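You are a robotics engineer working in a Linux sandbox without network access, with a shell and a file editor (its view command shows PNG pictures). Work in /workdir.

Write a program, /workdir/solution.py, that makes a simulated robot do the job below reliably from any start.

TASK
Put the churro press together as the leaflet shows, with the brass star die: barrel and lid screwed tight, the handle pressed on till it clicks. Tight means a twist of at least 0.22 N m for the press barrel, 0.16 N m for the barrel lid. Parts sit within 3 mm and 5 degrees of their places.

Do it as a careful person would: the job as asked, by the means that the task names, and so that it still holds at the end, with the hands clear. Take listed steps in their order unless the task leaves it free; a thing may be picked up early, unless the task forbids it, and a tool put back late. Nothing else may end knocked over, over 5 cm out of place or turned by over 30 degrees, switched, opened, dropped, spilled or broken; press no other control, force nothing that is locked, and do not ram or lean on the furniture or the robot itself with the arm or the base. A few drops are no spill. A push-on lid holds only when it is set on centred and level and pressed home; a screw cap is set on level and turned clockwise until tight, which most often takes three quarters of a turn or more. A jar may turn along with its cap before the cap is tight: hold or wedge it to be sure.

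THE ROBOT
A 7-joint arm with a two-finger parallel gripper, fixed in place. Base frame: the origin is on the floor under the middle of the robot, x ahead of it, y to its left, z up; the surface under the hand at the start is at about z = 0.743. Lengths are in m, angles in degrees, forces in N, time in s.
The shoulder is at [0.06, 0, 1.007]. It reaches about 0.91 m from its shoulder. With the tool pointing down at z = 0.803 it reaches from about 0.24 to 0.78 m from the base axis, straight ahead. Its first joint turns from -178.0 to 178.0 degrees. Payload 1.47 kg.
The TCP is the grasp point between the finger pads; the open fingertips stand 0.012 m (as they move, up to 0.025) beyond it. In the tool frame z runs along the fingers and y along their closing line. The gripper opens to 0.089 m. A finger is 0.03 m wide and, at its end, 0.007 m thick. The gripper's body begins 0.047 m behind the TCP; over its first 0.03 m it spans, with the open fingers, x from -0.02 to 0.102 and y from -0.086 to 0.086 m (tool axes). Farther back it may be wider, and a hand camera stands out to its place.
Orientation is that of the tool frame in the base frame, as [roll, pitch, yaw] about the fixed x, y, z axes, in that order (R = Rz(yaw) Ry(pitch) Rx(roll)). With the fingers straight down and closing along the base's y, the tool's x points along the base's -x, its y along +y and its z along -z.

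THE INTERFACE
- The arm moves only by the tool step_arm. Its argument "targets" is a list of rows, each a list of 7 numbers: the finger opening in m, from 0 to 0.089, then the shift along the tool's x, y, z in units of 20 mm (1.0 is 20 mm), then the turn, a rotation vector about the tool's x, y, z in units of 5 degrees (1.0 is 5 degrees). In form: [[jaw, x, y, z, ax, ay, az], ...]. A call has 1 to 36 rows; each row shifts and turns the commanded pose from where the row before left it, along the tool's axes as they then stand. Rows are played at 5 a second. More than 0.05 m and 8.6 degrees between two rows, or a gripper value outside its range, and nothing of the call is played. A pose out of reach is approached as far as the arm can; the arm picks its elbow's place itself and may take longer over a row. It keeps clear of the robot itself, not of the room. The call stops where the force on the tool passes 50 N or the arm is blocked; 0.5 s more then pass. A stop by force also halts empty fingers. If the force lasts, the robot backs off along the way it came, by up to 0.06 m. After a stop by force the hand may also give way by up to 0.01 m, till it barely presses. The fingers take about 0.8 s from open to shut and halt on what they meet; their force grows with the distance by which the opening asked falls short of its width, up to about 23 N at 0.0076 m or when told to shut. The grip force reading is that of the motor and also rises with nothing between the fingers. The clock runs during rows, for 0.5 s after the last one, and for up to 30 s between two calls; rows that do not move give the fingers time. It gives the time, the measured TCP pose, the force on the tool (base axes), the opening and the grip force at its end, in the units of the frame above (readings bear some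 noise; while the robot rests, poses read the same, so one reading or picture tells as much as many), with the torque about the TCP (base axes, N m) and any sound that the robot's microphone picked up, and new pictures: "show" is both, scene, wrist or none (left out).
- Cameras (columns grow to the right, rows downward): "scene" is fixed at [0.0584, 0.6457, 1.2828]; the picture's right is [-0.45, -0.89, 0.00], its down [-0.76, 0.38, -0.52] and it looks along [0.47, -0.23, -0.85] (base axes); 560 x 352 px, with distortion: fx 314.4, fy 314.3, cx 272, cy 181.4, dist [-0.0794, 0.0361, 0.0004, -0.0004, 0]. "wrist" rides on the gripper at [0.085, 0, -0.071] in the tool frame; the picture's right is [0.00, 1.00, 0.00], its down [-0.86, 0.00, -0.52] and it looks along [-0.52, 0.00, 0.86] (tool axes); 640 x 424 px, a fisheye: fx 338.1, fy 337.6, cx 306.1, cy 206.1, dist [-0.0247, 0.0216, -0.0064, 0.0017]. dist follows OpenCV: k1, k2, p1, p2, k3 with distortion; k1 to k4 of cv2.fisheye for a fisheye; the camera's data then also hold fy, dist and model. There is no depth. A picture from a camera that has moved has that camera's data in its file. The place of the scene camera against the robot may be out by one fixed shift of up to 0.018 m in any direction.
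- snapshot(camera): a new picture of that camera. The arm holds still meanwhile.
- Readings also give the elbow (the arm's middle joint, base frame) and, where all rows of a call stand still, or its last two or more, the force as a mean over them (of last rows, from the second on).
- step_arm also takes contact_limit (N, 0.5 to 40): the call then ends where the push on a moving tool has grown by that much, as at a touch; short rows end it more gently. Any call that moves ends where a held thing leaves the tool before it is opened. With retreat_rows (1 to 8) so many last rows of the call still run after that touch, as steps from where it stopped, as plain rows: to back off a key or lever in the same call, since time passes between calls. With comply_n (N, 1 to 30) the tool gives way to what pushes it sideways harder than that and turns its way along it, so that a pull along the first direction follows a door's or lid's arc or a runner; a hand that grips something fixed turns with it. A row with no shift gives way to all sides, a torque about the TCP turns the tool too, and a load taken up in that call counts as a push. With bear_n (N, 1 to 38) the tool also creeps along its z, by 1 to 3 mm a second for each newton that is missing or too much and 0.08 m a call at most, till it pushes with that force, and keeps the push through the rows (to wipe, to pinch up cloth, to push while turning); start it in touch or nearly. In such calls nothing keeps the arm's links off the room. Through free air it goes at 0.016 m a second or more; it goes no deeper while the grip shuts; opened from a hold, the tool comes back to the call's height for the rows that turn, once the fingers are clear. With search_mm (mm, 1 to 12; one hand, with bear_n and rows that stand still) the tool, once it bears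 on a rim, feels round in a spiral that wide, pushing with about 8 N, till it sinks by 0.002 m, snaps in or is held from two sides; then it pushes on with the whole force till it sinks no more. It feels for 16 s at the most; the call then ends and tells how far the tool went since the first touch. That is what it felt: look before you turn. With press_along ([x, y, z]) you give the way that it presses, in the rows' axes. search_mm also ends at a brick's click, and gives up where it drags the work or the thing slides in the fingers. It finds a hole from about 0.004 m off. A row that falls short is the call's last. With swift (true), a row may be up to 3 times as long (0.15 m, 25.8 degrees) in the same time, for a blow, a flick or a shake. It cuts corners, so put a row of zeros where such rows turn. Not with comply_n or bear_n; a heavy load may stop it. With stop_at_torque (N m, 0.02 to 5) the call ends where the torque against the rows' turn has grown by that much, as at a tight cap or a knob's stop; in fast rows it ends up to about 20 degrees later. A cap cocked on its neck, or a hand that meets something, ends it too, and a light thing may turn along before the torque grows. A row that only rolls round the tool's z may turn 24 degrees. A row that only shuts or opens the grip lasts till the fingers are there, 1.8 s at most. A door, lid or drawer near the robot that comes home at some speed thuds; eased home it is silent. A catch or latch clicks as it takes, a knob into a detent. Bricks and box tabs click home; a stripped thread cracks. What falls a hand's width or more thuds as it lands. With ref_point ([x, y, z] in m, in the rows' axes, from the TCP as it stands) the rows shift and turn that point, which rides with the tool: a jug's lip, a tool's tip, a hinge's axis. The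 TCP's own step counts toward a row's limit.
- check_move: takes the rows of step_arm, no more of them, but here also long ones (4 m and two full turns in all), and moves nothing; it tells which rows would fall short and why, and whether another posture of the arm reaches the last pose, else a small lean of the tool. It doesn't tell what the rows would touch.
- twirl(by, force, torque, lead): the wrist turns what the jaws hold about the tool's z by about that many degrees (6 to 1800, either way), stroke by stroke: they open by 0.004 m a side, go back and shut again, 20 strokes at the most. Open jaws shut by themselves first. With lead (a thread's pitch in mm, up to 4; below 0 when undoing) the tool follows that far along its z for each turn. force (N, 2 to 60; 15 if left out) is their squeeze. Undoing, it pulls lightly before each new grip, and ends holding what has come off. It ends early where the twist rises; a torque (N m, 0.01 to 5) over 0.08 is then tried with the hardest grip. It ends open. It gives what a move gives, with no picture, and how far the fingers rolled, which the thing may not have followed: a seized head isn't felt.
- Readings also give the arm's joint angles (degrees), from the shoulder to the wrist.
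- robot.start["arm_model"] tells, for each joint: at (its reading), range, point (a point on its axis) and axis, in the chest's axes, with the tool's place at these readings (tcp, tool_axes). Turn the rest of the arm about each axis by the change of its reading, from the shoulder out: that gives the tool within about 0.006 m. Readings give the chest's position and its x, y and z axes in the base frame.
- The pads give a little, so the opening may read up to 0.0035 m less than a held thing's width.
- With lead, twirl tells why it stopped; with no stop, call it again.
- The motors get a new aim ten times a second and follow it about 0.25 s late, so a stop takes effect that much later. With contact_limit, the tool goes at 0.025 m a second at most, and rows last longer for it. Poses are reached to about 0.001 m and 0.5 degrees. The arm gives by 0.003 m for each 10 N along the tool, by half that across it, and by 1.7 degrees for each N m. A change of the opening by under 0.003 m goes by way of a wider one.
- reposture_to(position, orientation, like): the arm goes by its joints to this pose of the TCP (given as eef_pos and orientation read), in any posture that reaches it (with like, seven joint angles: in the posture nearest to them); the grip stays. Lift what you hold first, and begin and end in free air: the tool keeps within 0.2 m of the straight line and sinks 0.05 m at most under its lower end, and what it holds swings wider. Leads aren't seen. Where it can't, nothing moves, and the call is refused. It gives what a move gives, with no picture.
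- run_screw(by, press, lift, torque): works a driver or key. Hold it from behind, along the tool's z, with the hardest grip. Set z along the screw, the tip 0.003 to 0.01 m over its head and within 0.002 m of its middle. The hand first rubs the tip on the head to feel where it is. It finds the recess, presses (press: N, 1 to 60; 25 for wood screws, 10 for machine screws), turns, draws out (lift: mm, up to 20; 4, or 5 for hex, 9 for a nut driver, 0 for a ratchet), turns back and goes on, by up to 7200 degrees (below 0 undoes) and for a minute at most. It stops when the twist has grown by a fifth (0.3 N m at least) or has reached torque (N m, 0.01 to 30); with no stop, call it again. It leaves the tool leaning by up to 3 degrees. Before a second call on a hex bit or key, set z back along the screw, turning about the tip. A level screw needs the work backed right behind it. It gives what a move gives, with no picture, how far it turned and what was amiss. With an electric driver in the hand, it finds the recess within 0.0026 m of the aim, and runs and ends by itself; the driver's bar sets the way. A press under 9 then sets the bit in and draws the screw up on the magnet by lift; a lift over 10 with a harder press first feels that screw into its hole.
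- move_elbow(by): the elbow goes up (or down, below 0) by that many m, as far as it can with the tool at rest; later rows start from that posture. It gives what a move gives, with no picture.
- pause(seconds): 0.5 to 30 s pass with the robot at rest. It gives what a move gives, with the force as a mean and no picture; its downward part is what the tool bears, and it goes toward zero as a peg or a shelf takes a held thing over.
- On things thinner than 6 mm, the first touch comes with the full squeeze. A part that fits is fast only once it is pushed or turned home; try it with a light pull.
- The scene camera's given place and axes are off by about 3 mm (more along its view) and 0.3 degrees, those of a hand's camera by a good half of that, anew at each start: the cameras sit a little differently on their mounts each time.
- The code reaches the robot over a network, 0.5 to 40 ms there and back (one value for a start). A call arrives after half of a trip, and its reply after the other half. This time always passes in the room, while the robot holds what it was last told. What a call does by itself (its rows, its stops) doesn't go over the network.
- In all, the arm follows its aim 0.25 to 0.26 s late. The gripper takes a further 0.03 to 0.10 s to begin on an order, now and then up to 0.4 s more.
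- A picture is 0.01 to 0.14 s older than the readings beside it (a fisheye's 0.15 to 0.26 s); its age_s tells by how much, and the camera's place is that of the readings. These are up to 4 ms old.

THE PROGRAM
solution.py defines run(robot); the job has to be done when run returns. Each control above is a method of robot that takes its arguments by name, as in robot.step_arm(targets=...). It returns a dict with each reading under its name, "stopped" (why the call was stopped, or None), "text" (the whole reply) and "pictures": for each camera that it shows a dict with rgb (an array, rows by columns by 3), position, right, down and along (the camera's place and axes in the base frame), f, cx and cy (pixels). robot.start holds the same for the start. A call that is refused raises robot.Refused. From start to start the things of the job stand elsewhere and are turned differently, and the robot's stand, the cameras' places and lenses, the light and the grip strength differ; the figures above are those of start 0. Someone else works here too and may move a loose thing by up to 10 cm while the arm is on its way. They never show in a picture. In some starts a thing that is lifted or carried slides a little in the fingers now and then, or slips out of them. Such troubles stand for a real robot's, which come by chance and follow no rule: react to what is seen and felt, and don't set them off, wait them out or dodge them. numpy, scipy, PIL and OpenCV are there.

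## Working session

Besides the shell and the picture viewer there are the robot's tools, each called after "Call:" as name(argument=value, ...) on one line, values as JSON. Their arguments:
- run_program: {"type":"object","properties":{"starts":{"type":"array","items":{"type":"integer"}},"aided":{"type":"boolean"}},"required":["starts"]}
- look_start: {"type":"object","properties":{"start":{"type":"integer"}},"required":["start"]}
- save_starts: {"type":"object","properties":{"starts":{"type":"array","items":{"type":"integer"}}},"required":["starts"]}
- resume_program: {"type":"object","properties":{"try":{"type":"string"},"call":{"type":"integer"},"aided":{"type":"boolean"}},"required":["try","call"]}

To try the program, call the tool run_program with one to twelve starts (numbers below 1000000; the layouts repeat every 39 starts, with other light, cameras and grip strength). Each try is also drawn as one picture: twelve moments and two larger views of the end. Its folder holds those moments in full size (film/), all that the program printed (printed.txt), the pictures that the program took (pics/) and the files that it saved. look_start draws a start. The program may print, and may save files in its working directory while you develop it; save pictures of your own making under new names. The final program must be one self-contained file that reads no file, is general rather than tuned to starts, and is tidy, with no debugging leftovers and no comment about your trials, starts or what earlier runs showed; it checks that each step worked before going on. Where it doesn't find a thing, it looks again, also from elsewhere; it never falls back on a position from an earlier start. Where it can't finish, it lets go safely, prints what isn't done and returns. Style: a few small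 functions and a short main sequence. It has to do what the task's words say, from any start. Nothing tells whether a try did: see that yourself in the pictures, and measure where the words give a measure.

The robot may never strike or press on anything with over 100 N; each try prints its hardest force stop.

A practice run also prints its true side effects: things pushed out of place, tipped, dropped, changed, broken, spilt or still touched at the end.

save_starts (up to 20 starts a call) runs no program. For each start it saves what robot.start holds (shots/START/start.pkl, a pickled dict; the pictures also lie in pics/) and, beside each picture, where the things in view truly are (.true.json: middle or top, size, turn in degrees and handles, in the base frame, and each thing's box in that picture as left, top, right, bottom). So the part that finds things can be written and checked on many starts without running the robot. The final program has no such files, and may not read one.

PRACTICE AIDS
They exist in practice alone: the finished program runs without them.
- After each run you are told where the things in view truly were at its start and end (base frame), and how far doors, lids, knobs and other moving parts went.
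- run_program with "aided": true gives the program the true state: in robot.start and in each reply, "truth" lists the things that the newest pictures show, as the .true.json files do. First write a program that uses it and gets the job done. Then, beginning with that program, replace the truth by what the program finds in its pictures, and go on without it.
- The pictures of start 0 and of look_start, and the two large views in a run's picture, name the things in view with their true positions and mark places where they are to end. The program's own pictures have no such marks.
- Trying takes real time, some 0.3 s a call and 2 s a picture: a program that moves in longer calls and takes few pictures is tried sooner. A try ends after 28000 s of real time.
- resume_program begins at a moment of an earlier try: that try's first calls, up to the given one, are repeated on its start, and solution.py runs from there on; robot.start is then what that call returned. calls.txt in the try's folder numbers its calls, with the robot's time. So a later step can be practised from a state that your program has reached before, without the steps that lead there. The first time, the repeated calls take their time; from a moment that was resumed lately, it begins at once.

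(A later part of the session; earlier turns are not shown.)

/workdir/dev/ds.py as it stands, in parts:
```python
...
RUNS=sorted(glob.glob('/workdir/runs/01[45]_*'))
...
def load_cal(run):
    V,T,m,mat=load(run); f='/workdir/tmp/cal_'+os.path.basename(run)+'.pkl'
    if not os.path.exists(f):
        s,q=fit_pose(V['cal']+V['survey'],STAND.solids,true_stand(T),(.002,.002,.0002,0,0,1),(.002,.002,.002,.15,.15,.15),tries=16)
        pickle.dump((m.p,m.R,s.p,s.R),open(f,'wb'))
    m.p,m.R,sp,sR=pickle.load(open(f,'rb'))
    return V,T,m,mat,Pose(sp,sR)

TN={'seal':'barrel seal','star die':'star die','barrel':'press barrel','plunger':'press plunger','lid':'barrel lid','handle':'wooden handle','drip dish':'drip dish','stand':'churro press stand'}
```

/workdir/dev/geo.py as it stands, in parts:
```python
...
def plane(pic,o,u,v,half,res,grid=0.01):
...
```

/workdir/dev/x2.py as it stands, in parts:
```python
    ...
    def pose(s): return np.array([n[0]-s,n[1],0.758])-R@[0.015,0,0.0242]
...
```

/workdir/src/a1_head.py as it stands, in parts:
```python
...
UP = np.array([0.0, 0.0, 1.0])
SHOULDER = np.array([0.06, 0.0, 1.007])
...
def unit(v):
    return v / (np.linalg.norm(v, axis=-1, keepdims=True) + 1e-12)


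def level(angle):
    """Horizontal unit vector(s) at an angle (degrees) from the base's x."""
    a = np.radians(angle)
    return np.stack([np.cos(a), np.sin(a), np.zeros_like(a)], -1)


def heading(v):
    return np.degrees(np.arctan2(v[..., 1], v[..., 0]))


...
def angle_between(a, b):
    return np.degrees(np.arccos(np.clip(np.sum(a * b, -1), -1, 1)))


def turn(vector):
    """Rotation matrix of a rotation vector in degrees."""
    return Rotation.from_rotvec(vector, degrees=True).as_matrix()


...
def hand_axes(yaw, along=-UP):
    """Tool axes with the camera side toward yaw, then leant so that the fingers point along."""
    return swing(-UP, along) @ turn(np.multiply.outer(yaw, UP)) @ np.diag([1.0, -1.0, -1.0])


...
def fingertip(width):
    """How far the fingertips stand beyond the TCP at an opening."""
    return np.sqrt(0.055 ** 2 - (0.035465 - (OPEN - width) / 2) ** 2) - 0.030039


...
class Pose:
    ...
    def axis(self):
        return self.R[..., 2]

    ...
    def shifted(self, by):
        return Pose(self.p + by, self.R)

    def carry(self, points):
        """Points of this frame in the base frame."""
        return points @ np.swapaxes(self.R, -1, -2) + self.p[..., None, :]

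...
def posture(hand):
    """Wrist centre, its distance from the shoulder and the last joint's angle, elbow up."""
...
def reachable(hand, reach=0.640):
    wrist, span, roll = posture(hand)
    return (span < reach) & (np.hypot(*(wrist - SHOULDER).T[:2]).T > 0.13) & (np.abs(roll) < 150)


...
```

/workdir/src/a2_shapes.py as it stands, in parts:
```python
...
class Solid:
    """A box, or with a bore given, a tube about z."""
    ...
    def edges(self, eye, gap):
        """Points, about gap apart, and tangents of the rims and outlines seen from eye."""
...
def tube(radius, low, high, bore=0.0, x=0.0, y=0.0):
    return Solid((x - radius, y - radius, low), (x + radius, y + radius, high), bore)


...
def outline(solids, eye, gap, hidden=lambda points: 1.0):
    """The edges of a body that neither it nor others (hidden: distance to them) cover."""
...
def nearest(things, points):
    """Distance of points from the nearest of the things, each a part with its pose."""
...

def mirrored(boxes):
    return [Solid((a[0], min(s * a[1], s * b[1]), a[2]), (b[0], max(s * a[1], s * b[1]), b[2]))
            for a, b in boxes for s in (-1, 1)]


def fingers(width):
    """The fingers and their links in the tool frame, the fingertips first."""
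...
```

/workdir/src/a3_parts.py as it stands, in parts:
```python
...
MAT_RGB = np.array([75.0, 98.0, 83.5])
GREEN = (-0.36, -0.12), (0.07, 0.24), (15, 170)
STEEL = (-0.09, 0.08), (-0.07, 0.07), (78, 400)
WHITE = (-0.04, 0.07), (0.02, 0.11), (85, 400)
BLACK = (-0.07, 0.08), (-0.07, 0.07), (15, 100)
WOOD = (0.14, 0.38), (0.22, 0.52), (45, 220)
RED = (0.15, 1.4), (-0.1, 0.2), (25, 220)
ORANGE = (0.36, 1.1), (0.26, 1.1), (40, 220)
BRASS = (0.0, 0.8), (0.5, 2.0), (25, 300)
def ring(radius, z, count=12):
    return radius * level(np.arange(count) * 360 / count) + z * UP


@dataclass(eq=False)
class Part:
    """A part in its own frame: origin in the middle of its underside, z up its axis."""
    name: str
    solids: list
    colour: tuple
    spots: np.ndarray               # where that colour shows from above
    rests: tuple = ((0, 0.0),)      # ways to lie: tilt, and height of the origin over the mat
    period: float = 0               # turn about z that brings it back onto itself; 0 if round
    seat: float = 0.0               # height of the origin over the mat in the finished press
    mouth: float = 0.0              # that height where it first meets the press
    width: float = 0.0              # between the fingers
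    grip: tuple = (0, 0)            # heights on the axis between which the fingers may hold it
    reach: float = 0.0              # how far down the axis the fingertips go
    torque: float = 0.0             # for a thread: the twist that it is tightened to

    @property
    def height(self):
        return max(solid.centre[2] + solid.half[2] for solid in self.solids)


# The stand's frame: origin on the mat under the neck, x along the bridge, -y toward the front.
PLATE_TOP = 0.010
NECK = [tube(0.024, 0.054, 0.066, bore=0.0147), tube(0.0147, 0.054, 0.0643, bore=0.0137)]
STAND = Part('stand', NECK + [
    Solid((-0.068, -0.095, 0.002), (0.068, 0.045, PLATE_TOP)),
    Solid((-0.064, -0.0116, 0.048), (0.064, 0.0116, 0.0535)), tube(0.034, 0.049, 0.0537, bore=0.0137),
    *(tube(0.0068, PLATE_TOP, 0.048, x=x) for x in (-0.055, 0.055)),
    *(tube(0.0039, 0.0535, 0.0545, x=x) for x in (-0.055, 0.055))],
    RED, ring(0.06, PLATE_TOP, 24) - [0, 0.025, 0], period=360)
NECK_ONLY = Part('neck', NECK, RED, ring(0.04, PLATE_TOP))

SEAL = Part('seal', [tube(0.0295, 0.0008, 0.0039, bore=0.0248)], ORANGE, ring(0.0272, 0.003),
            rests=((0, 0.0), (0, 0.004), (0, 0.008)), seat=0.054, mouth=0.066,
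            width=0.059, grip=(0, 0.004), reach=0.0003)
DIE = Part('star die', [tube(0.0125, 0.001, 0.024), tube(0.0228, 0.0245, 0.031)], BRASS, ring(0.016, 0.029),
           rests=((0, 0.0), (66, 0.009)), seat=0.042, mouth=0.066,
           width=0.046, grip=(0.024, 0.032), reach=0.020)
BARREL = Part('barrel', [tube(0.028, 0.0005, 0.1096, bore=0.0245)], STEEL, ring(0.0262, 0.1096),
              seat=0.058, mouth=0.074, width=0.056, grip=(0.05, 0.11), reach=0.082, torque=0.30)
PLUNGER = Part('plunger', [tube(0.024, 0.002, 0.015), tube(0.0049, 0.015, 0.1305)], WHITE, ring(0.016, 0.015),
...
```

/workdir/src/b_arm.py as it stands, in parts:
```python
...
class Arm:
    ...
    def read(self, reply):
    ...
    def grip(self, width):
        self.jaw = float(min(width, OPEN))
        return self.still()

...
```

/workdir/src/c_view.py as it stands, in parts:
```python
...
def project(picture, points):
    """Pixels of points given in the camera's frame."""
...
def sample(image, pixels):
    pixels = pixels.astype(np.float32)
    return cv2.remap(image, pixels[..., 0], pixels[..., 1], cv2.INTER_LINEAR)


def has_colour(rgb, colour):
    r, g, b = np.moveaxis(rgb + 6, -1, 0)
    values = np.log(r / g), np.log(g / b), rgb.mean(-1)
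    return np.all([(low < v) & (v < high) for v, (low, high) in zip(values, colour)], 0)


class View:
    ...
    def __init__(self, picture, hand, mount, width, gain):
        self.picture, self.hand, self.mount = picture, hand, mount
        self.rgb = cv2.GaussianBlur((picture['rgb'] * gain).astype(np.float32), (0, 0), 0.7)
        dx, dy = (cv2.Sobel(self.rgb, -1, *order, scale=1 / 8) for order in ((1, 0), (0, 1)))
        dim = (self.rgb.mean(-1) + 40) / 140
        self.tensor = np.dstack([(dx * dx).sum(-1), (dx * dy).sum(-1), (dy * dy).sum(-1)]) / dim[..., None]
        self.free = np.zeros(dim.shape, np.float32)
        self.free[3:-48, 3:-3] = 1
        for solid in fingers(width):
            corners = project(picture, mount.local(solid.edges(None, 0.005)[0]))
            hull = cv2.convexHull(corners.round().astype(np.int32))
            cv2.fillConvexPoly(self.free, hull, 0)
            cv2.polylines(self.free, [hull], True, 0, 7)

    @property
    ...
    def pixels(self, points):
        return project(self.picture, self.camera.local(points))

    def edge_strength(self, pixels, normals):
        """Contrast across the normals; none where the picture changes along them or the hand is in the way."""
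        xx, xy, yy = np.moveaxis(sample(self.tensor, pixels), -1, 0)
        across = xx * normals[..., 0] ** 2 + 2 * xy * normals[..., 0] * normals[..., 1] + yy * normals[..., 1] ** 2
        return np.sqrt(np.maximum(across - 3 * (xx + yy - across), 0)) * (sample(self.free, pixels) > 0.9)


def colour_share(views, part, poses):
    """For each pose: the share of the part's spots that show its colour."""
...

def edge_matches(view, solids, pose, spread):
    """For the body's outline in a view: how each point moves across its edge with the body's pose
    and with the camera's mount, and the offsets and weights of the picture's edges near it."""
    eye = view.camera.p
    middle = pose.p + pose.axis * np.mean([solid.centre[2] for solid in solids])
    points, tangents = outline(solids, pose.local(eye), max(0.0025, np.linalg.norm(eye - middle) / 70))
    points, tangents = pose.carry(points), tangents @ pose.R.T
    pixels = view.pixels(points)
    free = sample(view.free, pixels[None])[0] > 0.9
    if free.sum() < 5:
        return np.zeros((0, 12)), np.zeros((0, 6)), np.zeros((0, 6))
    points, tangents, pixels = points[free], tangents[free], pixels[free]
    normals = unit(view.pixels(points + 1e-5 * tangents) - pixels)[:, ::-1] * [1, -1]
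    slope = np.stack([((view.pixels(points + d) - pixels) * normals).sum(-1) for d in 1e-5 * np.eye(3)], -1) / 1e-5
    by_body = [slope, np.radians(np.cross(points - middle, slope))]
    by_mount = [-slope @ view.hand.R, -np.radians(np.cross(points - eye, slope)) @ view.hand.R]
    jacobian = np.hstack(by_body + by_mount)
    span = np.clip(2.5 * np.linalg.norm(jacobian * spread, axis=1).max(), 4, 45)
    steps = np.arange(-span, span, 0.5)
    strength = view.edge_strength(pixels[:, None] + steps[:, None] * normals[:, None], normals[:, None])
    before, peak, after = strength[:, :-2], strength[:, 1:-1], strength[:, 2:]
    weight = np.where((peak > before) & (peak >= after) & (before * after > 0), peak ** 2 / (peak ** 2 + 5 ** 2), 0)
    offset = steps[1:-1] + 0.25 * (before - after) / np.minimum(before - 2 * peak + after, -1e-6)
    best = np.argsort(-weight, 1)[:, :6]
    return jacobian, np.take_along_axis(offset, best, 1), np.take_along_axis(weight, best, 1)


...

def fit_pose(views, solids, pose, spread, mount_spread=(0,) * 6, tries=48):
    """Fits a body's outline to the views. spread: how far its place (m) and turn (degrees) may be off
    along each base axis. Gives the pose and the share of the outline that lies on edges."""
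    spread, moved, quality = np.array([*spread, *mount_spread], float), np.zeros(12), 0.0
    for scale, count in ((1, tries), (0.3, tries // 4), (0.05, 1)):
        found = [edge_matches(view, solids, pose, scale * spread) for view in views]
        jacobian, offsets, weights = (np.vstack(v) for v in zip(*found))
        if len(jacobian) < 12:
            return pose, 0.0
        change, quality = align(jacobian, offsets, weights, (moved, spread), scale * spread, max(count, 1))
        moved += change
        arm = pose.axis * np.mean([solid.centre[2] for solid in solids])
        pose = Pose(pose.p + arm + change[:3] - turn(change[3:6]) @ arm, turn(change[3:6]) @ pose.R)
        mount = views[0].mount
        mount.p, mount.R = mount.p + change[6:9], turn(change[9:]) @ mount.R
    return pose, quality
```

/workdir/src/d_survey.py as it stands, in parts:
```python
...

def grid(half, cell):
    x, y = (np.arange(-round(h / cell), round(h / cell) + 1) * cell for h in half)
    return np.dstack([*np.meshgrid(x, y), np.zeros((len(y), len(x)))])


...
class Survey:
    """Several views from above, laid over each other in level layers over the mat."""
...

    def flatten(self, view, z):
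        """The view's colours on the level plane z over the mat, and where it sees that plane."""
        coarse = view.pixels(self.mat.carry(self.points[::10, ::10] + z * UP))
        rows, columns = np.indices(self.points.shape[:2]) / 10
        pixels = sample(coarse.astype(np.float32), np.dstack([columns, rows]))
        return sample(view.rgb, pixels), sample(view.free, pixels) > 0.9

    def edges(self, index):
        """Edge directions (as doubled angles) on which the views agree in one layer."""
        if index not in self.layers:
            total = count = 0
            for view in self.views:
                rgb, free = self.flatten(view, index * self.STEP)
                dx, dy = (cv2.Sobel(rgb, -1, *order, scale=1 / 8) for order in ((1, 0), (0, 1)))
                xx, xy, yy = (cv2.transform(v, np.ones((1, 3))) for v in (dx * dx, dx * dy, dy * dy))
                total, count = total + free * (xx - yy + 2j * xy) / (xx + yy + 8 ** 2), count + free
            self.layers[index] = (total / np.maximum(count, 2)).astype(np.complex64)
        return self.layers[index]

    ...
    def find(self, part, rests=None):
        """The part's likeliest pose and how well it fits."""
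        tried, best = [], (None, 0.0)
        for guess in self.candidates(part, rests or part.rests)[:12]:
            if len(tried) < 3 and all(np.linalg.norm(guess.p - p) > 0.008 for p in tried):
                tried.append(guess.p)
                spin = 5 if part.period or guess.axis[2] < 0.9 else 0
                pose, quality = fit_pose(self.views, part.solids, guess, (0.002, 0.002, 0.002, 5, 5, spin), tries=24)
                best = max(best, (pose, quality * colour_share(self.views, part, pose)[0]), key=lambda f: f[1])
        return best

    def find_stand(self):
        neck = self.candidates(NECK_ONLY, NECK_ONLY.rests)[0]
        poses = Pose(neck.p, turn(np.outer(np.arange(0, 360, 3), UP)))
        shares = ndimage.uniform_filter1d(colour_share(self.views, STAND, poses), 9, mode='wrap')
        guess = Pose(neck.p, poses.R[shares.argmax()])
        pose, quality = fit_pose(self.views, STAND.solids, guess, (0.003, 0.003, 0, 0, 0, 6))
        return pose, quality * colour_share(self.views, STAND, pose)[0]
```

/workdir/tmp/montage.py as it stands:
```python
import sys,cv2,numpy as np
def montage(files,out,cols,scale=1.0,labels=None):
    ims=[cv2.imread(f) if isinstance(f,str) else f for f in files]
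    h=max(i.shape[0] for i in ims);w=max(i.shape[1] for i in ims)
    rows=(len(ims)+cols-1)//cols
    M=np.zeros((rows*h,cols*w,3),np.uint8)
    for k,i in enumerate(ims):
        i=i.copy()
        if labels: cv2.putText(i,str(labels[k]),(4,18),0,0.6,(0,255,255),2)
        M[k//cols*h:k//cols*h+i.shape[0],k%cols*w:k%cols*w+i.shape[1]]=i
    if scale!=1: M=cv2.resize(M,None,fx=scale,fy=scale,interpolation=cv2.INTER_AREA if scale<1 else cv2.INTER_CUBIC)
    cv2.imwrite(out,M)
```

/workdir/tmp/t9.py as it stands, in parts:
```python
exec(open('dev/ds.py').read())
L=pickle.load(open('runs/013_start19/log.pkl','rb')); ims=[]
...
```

View /workdir/tmp/m1.png

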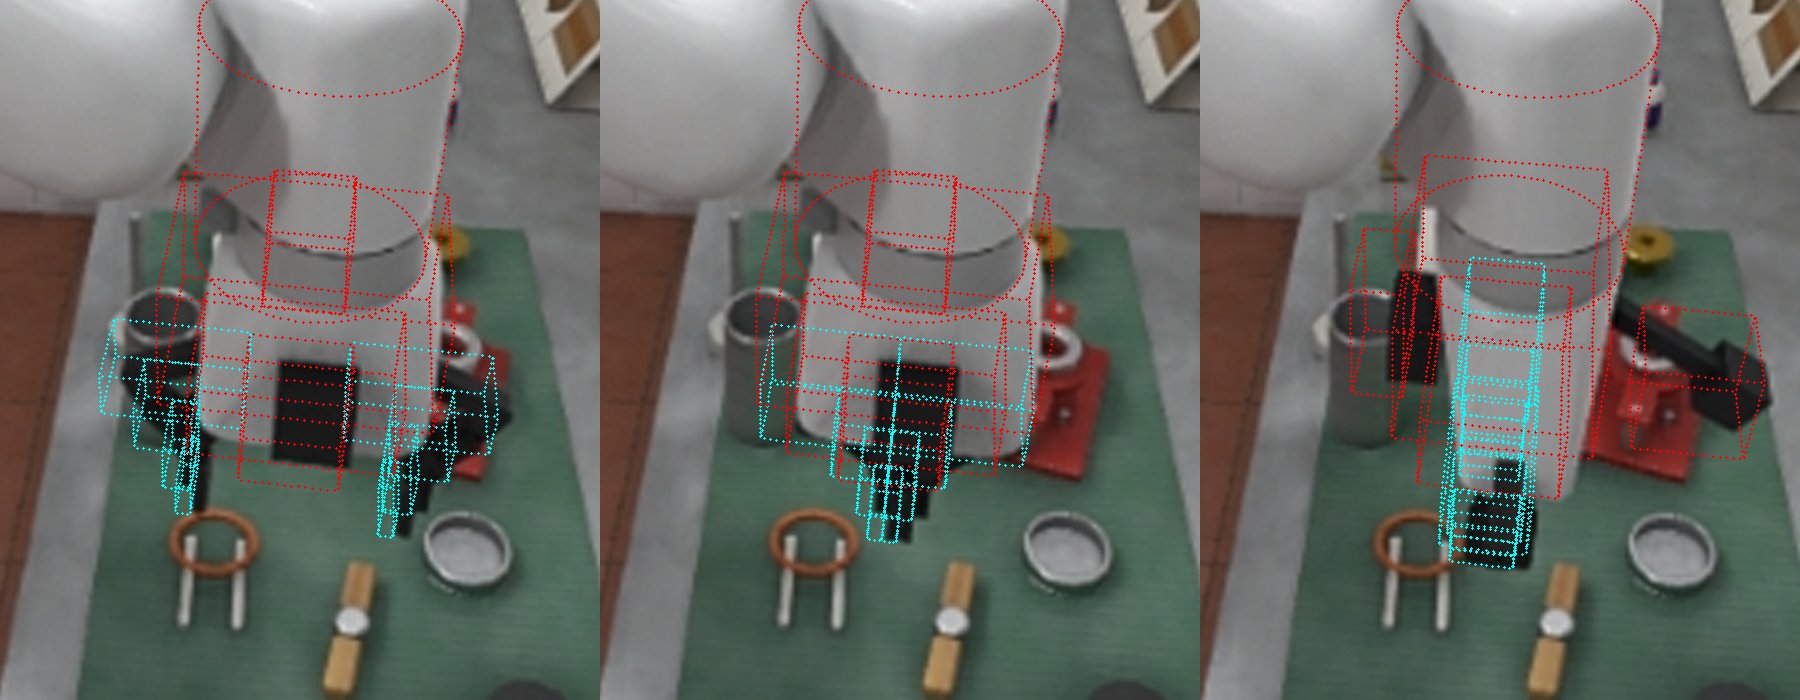

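```bash
cd /workdir; python3 - <<'E'
s=open('/workdir/src/a2_shapes.py').read()
a=s.index('def mirrored')
s=s[:a]+'''def fingers(width, slack=0.0):
    """The fingers and their links in the tool frame, tips first; slack: how much wider each may open."""
    y, z, out = width / 2, fingertip(width), width / 2 + slack
    boxes = [(0.015, y, out + 0.007, z - 0.02, z), (0.015, y, out + 0.013, z - 0.045, z - 0.018),
             (0.016, y, out + 0.026, z - 0.07, z - 0.045), (0.018, y / 2, out * 0.6 + 0.058, -0.08, z - 0.068)]
    return [Solid((-x, min(side * a, side * b), low), (x, max(side * a, side * b), high))
            for x, a, b, low, high in boxes for side in (-1, 1)]


HAND_BODY = [Solid((-0.026, -0.05, -0.09), (0.026, 0.05, -0.05)),
             Solid((-0.038, -0.05, -0.15), (0.038, 0.05, -0.09)),
             Solid((-0.054, -0.018, -0.12), (-0.038, 0.018, -0.075)),
             Solid((0.07, -0.022, -0.105), (0.106, 0.022, -0.056)),
             tube(0.046, -0.2, -0.15), tube(0.046, -0.28, -0.24)]


def wire(solids, gap):
    return np.vstack([solid.edges(solid.centre, gap)[0] for solid in solids])
'''
open('/workdir/src/a2_shapes.py','w').write(s)

s=open('/workdir/src/a3_parts.py').read()
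a=s.index('@dataclass(eq=False)')
s=s[:a]+'''@dataclass(eq=False)
class Part:
    """A part in its own frame: origin in the middle of its underside, z up its axis."""
    name: str
    solids: list
    colour: tuple
    spots: np.ndarray               # where that colour shows from above
    rests: tuple = ((0, 0.0),)      # ways to lie: tilt, and height of the origin over the mat
    period: float = 0               # turn about z that brings it back onto itself; 0 if round
    width: float = 0.0              # between the fingers
    grip: float = 0.0               # height on the axis where the fingers hold it
    depth: float = 0.0              # how far the fingertips go past that height
    mouth: float = 0.0              # height of the origin over the mat where it first meets the press
    seat: float = 0.0               # that height in the finished press
    give: float = 0.002             # how far over its seat it may be let go
    torque: float = 0.0             # for a thread: the twist that it is tightened to

    @property
    def height(self):
        return max(solid.centre[2] + solid.half[2] for solid in self.solids)

    @property
    def landing(self):
        """Height of the origin once it is put on, before any screwing."""
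        return self.seat + (THREAD_LENGTH if self.torque else 0.0)


THREAD_LENGTH, THREAD_PITCH = 0.006, 0.003

# The stand's frame: origin on the mat under the neck, x along the bridge, -y toward the front.
PLATE_TOP = 0.010
NECK = Part('neck', [tube(0.024, 0.054, 0.066, bore=0.0147), tube(0.0147, 0.054, 0.0643, bore=0.0137)],
            RED, ring(0.04, PLATE_TOP), width=0.048, grip=0.06, depth=0.005)
STAND = Part('stand', NECK.solids + [
    Solid((-0.068, -0.095, 0.002), (0.068, 0.045, PLATE_TOP)),
    Solid((-0.064, -0.0116, 0.048), (0.064, 0.0116, 0.0535)), tube(0.034, 0.049, 0.0537, bore=0.0137),
    *(tube(0.0068, PLATE_TOP, 0.048, x=x) for x in (-0.055, 0.055)),
    *(tube(0.0039, 0.0535, 0.0545, x=x) for x in (-0.055, 0.055))],
    RED, ring(0.06, PLATE_TOP, 24) - [0, 0.025, 0], period=360)

SEAL = Part('seal', [tube(0.0295, 0.0008, 0.0039, bore=0.0248)], ORANGE, ring(0.0272, 0.003),
            rests=((0, 0.0), (0, 0.004), (0, 0.008)),
            width=0.059, grip=0.002, depth=0.0015, mouth=0.066, seat=0.054, give=0.003)
DIE = Part('star die', [tube(0.0125, 0.001, 0.024), tube(0.0228, 0.0245, 0.031)], BRASS,
           np.vstack([ring(0.016, 0.029, 8), ring(0.005, 0.012, 4)]), rests=((0, 0.0), (66, 0.009)),
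           width=0.046, grip=0.028, depth=0.006, mouth=0.066, seat=0.042, give=0.012)
BARREL = Part('barrel', [tube(0.028, 0.0005, 0.1096, bore=0.0245)], STEEL, ring(0.0262, 0.1096),
              width=0.056, grip=0.097, depth=0.015, mouth=0.074, seat=0.058, torque=0.33)
PLUNGER = Part('plunger', [tube(0.024, 0.002, 0.015), tube(0.0049, 0.015, 0.1305)], WHITE, ring(0.016, 0.015),
               width=0.010, grip=0.122, depth=0.012, mouth=0.168, seat=0.074, give=0.008)
LID = Part('lid', [tube(0.024, 0.001, 0.01), tube(0.0287, 0.01, 0.0232, bore=0.0051)], BLACK, ring(0.018, 0.023),
           width=0.058, grip=0.0165, depth=0.0065, mouth=0.206, seat=0.1605, torque=0.24)
HANDLE = Part('handle', [tube(0.0098, 0, 0.0207), Solid((-0.0475, -0.0086, 0.002), (0.0475, 0.0086, 0.0167))],
              WOOD, np.array([(x, 0, 0.014) for x in (-0.04, -0.03, -0.02, 0.02, 0.03, 0.04)]), period=180,
              width=0.022, grip=0.0105, depth=0.0075, mouth=0.206, seat=0.1945)
DISH = Part('drip dish', [tube(0.029, 0, 0.017, bore=0.026), tube(0.026, 0, 0.0035)], STEEL,
            np.vstack([ring(0.0275, 0.017), ring(0.01, 0.004)]),
            width=0.058, grip=0.0095, depth=0.0055, mouth=PLATE_TOP, seat=PLATE_TOP, give=0.003)
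PARTS = [SEAL, DIE, BARREL, PLUNGER, LID, HANDLE, DISH]
'''
open('/workdir/src/a3_parts.py','w').write(s)

s=open('/workdir/src/c_view.py').read()
s=s.replace('''        for solid in fingers(width):
            corners = project(picture, mount.local(solid.edges(None, 0.005)[0]))
            hull = cv2.convexHull(corners.round().astype(np.int32))
            cv2.fillConvexPoly(self.free, hull, 0)
            cv2.polylines(self.free, [hull], True, 0, 7)
''','''        self.free[self.covered(fingers(width), hand, 4)] = 0
''')
s=s.replace('''    def edge_strength(''','''    def covered(self, solids, pose, border):
        """The pixels that the solids cover, with a border of so many more."""
        mask = np.zeros(self.rgb.shape[:2], np.uint8)
        for solid in solids:
            hull = cv2.convexHull(self.pixels(pose.carry(wire([solid], 0.006))).round().astype(np.int32))
            cv2.fillConvexPoly(mask, hull, 1)
            cv2.polylines(mask, [hull], True, 1, 2 * border)
        return mask > 0

    def edge_strength(''')
s=s.replace('''def edge_matches(view, solids, pose, spread):''','''def colour_fit(views, part, pose):
    """How well the part's colour shows on it and ends at its outline."""
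    share = colour_share(views, part, pose)[0]
    if part.colour is STEEL:
        return share
    around = [v.rgb[v.covered(part.solids, pose, 7) & ~v.covered(part.solids, pose, 3) & (v.free > 0)] for v in views]
    return share * (1 - has_colour(np.vstack(around + [MAT_RGB]), part.colour).mean())


def edge_matches(view, solids, pose, spread, others):''')
s=s.replace('''    points, tangents = outline(solids, pose.local(eye), max(0.0025, np.linalg.norm(eye - middle) / 70))
''','''    gap = max(0.0025, np.linalg.norm(eye - middle) / 70)
    points, tangents = outline(solids, pose.local(eye), gap, lambda rays: nearest(others, pose.carry(rays)))
''')
s=s.replace("mount_spread=(0,) * 6, tries=48):","others=(), mount_spread=(0,) * 6, tries=48):").replace("pose, scale * spread) for view","pose, scale * spread, others) for view")
s=s.replace('''    along each base axis. Gives the pose and the share of the outline that lies on edges."""''','''    along each base axis; others: things that may hide it. With mount_spread the camera's mount is
    corrected too. Gives the pose and the share of the outline that lies on edges."""''')
open('/workdir/src/c_view.py','w').write(s)

s=open('/workdir/src/d_survey.py').read()
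s=s.replace("NECK_ONLY","NECK").replace("quality * colour_share(self.views, part, pose)[0]","quality * colour_fit(self.views, part, pose)").replace("quality * colour_share(self.views, STAND, pose)[0]","quality * colour_fit(self.views, STAND, pose)")
s=s.replace("[:12]:\n            if len(tried) < 3","[:30]:\n            if len(tried) < 5 and best[1] < 0.45").replace("(0.002, 0.002, 0.002, 5, 5, spin)","(0.002, 0.002, 0.0015, 5, 5, spin)")
s=s.replace('''    def flatten(self, view, z):
        """The view's colours on the level plane z over the mat, and where it sees that plane."""''','''    def flatten(self, view, z, *images):
        """Images of a view, laid on the level plane z over the mat."""''').replace("return sample(view.rgb, pixels), sample(view.free, pixels) > 0.9","return [sample(image, pixels) for image in images]").replace("self.flatten(view, index * self.STEP)","self.flatten(view, index * self.STEP, view.rgb, view.free)")
s+='''
    def clutter(self, things):
        """Distances from whatever else lies low on the table, in layers over the mat."""
        floor, taken = [], []
        for view in self.views:
            known = np.any([view.covered(part.solids, pose, 3) for part, pose in things], 0)
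            grey = has_colour(view.rgb, (*STEEL[:2], (25, 400)))
            green = has_colour(view.rgb, GREEN)
            floor.append(np.dstack([green, grey, ~known]).astype(np.float32) * view.free[..., None])
        off_mat = (np.abs(self.points[..., :2]) > np.array(MAT_HALF) - 0.004).any(-1)
        for index in range(1, 10):
            seen = np.array([self.flatten(v, index * self.STEP, f)[0] > 0.5 for v, f in zip(self.views, floor)])
            bare = seen[..., 0] | seen[..., 1] & off_mat
            filled = ((seen[..., 2] & ~bare).sum(0) >= 2) & ~bare.any(0)
            taken.append(ndimage.binary_opening(filled, np.ones((2, 2))))
        taken = np.logical_and.accumulate(taken[:1] + taken)
        return ndimage.distance_transform_edt(~taken, (self.STEP, self.CELL, self.CELL))
'''
s=s.replace("floor, taken = [], []","floor, taken = [], []")
s=s.replace("def grid(half, cell):","MAT_HALF = 0.168, 0.26\n\n\ndef grid(half, cell):")
open('/workdir/src/d_survey.py','w').write(s)
s=open('/workdir/dev/ds.py').read()
s=s.replace("(.002,.002,.0002,0,0,1),(.002","(.002,.002,.0002,0,0,1),(),(.002")
open('/workdir/dev/ds.py','w').write(s)
E
cat > src/e_plan.py <<'E'


# ---------------------------------------------------------------- planning

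SLACK = 0.006           # gap between each open finger and the part
DISH_DROP = 0.078       # how far in front of the neck the dish is set down
YAWS = np.arange(0, 360, 10.0)


def backed(hand, by):
    return hand.shifted(-by * hand.axis)


def hold(part, yaws, pitch=0.0, shift=0.0, depth=1.0):
    """Hand poses in the part's frame: turned by yaws, pitched about the closing line, slid along the pads."""
    R = turn(np.multiply.outer(yaws, UP)) @ turn([0, pitch, 0]) @ np.diag([1.0, -1.0, -1.0])
    return Pose(part.grip * UP + R @ [shift, 0, depth * part.depth - fingertip(part.width)], R)


def holds(part):
    """Ways to hold the part with their costs, the plainest first."""
    ways = [(0.12 * abs(pitch) + 300 * abs(shift) + 6 * (1 - depth), pitch, shift, depth)
            for pitch in (0, *(s * p for p in (7, 14, 21, 28, 35, 42, 50, 58, 66) for s in (1, -1)))
            for shift in (0, -0.008, 0.008) for depth in ((1, 0.6) if part.depth > 0.004 else (1,))]
    yaws = np.array([0.0, 180.0]) if part.period else YAWS
    return [(cost, hold(part, yaws, *way)) for cost, *way in sorted(ways)]


class Bench:
    """What is known of the table: where the things are, and how near the hand comes to them."""

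    def __init__(self, mat):
        self.mat, self.stand, self.clutter = mat, None, None
        self.loose, self.fitted = {}, []

    def seat(self, part, height=None):
        return self.stand.shifted((part.seat if height is None else height) * UP)

    def press(self):
        return [(STAND, self.stand)] + [(part, self.seat(part)) for part in self.fitted]

    def things(self, but=None):
        return [thing for thing in self.press() + list(self.loose.items()) if thing[0] is not but]

    def shortfall(self, points, margins, but):
        """For each row of points: by how many mm they come too near to things; going into them counts more."""
        local = self.mat.local(points)
        x, z = local[..., 0], local[..., 2]
        leaflet = np.maximum((MAT_HALF[0] + 0.025 - x) * 0.81 + z * 0.59, z - 0.265)
        cells = np.round([z / Survey.STEP, *((local[..., k] + Survey.HALF[k]) / Survey.CELL for k in (1, 0))])
        inside = [np.clip(c, 0, n - 1).astype(int) for c, n in zip(cells, self.clutter.shape)]
        clutter = self.clutter[tuple(inside)] + np.maximum(cells[0] - inside[0], 0) * Survey.STEP
        total = 0
        for weight, gap, margin in ((1, nearest(self.things(but), points), margins), (0.5, leaflet, margins),
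                                    (1, clutter, margins), (1, z + 0.0005, margins - 0.004)):
            short = np.maximum(margin - gap, 0) + 3 * np.maximum(np.minimum(margin, 0.001) - gap, 0)
            total = total + 1000 * weight * (short.max(-1) + 5 * short.mean(-1))
        return total

    def crowding(self, hands, width, but=None, slack=SLACK, load=()):
        """Cost of each hand pose: infinite out of reach, else by nearness to things. load: points carried."""
        links = fingers(width, slack)
        groups = [(wire(links[:2], 0.011), 0.004), (wire(links[2:], 0.02), 0.007), (wire(HAND_BODY, 0.03), 0.014),
                  (np.reshape(load, (-1, 3)), 0.008)]
        margins = np.concatenate([np.full(len(points), margin) for points, margin in groups])
        costs, good = np.full(len(hands.p), np.inf), reachable(hands)
        if good.any():
            hands = hands[good]
            wrists = posture(hands)[0][:, None] + np.vstack([ring(0.05, -0.045, 8), -0.07 * UP])
            points = np.hstack([hands.carry(np.vstack([g[0] for g in groups])), wrists])
            costs[good] = self.shortfall(points, np.append(margins, [0.02] * 9), but)
        return costs

    def placings(self, part, grip):
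        """Poses for the part on the press, at its landing height, and their costs with this grip."""
        yaws = np.array([0.0, 180.0]) if part.period else YAWS
        ahead = DISH_DROP if part is DISH else 0.0
        poses = self.stand @ Pose(np.tile([0, -ahead, part.landing], (len(yaws), 1)), turn(np.outer(yaws, UP)))
        return poses, sum(self.crowding((poses @ grip).shifted(rise * UP), part.width, part)
                          for rise in (part.give, part.mouth - part.landing + 0.008))

    def plan_grasp(self, part, hand, failed):
        """The grip (hand in the part's frame) that best suits both picking and placing, or None."""
        best, best_cost = None, np.inf
        for cost, grips in holds(part):
            if cost >= best_cost:
                break
            hands = self.loose[part] @ grips
            cost = cost + self.crowding(hands, part.width, part)
            if cost.min() >= best_cost:
                continue
            cost += self.placings(part, grips[0])[1].min() + 0.004 * angle_between(hands.R[..., 0], hand.R[:, 0])
            cost += 0.5 * self.crowding(backed(hands, 0.035), part.width, part)
            cost += 0.5 * self.crowding(hands.shifted(0.02 * UP), part.width, part)
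            for bad in failed:
                cost += 25 * (np.abs(hands.R[..., 1] @ bad.R[:, 1]) > 0.93) * (hands.axis @ bad.axis > 0.97)
            if cost.min() < best_cost:
                best, best_cost = grips[cost.argmin()], cost.min()
        note('plan', part.name, round(best_cost, 1), best and round(float(angle_between(best.axis, -UP))))
        return best

    def plan_push(self, start):
        """Poses of the shut hand before and after it pushes the dish from start to its place, or None."""
        tips, way = wire(fingers(0.0)[:2], 0.004), unit((self.stand.p - start) * [1, 1, 0])
        best, best_cost = None, np.inf
        for lean in range(14, 66, 6):
            if 0.1 * lean >= best_cost:
                break
            sides, yaws = (v.ravel() for v in np.meshgrid(np.arange(-105, 106, 15), np.arange(0, 360, 15)))
            along = level(heading(way) + sides) * np.sin(np.radians(lean)) - UP * np.cos(np.radians(lean))
            R = hand_axes(heading(way) + yaws, along)
            points = Pose(np.zeros(3), R).carry(tips)
            low = points[..., 2].min(1)
            lead = np.where(points[..., 2] < low[:, None] + 0.012, points @ way, -1)
            weights = np.exp((lead - lead.max(1, keepdims=True)) / 0.0005)
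            touch = (points * weights[..., None]).sum(1) / weights.sum(1)[:, None]
            touch[:, 2] = low
            ends = Pose(self.seat(DISH).p - DISH.width / 2 * way + 0.0045 * UP - touch, R)
            starts = ends.shifted((start - self.stand.p) * [1, 1, 0] - 0.008 * way)
            cost = 0.1 * lean + 0.01 * np.abs(sides) + self.crowding(ends, 0.0, DISH, 0.0)
            cost[cost < best_cost] += self.crowding(starts[cost < best_cost], 0.0, DISH, 0.0)
            if cost.min() < best_cost:
                best, best_cost = (starts[cost.argmin()], ends[cost.argmin()]), cost.min()
        note('push', round(best_cost, 1), best and round(float(angle_between(best[0].axis, -UP))))
        return best
E
cat > src/a0_note.py <<'E'
E
rm src/a0_note.py; cat >> dev/ds.py <<'E'
NOTES=[]
def note(*a): NOTES.append(a)
E
cat > tmp/t10.py <<'E'
exec(open('dev/ds.py').read())
import time
ims=[]
for run in RUNS[int(sys.argv[1])::2]:
    V,T,m,mat,st=load_cal(run); t0=time.time(); NOTES.clear()
    S=Survey(V['survey'],mat); B=Bench(mat); B.stand,q=S.find_stand(); bad=''
    for part in PARTS:
        t=T[TN[part.name]]; p,q=S.find(part); e=np.linalg.norm(p.p+p.axis*t['size'][2]/2-t['centre'])*1e3
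        if e>3 or q<0.4: bad+=' %s e%.0f q%.2f'%(part.name,e,q)
        p,q=fit_pose(V[TN[part.name]],part.solids,p,(.003,.003,.002,5,5,5))
        B.loose[part]=p
    B.clutter=S.clutter(B.things()); t1=time.time()
    rgb=S.flatten(S.views[2],0.01,S.views[2].rgb)[0][:,:,::-1].clip(0,255).astype(np.uint8); h=(B.clutter==0).sum(0)
    ims.append(np.where(h[...,None]>0,np.dstack([255-h*25,0*h,h*25]),rgb).astype(np.uint8).transpose(1,0,2)[::-1,::-1].copy())
    r=np.hypot(*(B.stand.p-SHOULDER)[:2])
    if r>0.665: B.stand=B.stand.shifted(-(r-0.665)*level(heading(B.stand.p-SHOULDER)))
    for part in PARTS:
        B.plan_grasp(part,V['cal'][0].hand,[]); del B.loose[part]
        if part is not DISH: B.fitted.append(part)
    B.plan_push(B.stand.p-DISH_DROP*B.stand.R[:,1])
    print(run[-7:],'r%.2f'%r,' '.join('%s %s/%s'%(str(n[-3])[-4:],n[-2],n[-1]) for n in NOTES),'%.0fs %.0fs'%(t1-t0,time.time()-t1),bad,flush=True)
montage(ims,'tmp/m%s.png'%sys.argv[1],3)
E
export OMP_NUM_THREADS=1; python3 tmp/t10.py 0 > tmp/o0 2>&1 & OMP_NUM_THREADS=1 python3 tmp/t10.py 1 > tmp/o1 2>&1; wait; cat tmp/o0 tmp/o1
```

```text
_start0 r0.56 seal 0.3/0  die 0.2/0 rrel 0.0/0 nger 0.9/7 lid 0.0/0 ndle 0.0/0 dish 2.6/14 push 4.4/44 5s 4s  drip dish e1 q0.39
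_start2 r0.50 seal 0.4/0  die 0.1/0 rrel 0.0/0 nger 0.0/0 lid 0.0/0 ndle 0.0/0 dish 2.2/14 push 4.4/44 4s 3s 
_start6 r0.70 seal 0.3/0  die 19.8/35 rrel 0.0/0 nger 1.3/7 lid 0.0/0 ndle 0.5/0 dish 2.5/14 push 5.4/50 4s 6s  star die e1 q0.32
start42 r0.68 seal 0.2/0  die 0.0/0 rrel 0.0/0 nger 0.9/7 lid 0.0/0 ndle 0.0/0 dish 2.2/14 push 6.1/50 3s 2s 
start49 r0.62 seal 0.2/0  die 2.6/21 rrel 0.0/0 nger 0.0/0 lid 0.0/0 ndle 0.3/0 dish 3.5/7 push 4.4/44 3s 4s 
start56 r0.68 seal 0.3/0  die 0.0/0 rrel 0.8/7 nger 2.6/21 lid 0.0/0 ndle 0.0/0 dish 2.3/14 push 4.4/44 3s 3s 
start64 r0.51 seal 0.3/0  die 0.1/0 rrel 0.0/0 nger 0.0/0 lid 0.0/0 ndle 2.9/0 dish 2.2/14 push 4.4/44 3s 3s 
start71 r0.65 seal 0.3/0  die 0.1/0 rrel 0.9/7 nger 0.9/7 lid 0.0/0 ndle 0.0/0 dish 3.7/7 push 4.4/44 3s 3s 
start75 r0.54 seal 0.4/0  die 0.2/0 rrel 0.0/0 nger 0.0/0 lid 0.0/0 ndle 0.3/0 dish 5.9/7 push 6.4/56 4s 4s 
start13 r0.71 seal 0.2/0  die 3.9/28 rrel 0.9/7 nger 0.9/7 lid 2.1/14 ndle 0.1/0 dish 2.3/14 push 4.4/44 4s 4s 
_start4 r0.51 seal 0.3/0  die 22.4/42 rrel 0.0/0 nger 2.2/14 lid 0.0/0 ndle 7.2/14 dish 2.2/14 push 8.2/44 4s 10s  star die e6 q0.32
_start7 r0.50 seal 0.2/0  die 0.3/0 rrel 0.0/0 nger 0.0/0 lid 1.1/7 ndle 1.5/0 dish 2.2/14 push 4.6/44 3s 3s 
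start48 r0.68 seal 0.4/0  die 0.1/0 rrel 3.0/21 nger 0.9/7 lid 0.0/0 ndle 0.0/0 dish 2.5/14 push 4.4/44 3s 3s  star die e3 q0.51
start50 r0.49 seal 0.2/0  die 0.0/0 rrel 0.0/0 nger 0.1/0 lid 0.3/0 ndle 0.0/0 dish 3.0/14 push 4.4/44 3s 3s 
start59 r0.56 seal 0.3/0  die 0.0/0 rrel 0.0/0 nger 0.0/0 lid 0.0/0 ndle 0.1/0 dish 2.2/14 push 4.4/44 3s 3s 
start68 r0.66 seal 0.2/0  die 1.2/7 rrel 0.9/7 nger 0.9/7 lid 0.0/0 ndle 0.4/0 dish 2.5/14 push 4.4/44 3s 3s 
start73 r0.65 seal 0.2/0  die 0.1/0 rrel 0.0/0 nger 0.9/7 lid 1.0/7 ndle 0.0/0 dish 50.7/7 push inf/None 3s 12s  star die e4 q0.45
start77 r0.66 seal 0.2/0  die 0.0/0 rrel 3.5/28 nger 0.9/7 lid 0.0/0 ndle 0.0/0 dish 2.6/14 push 4.4/44 3s 3s 
```

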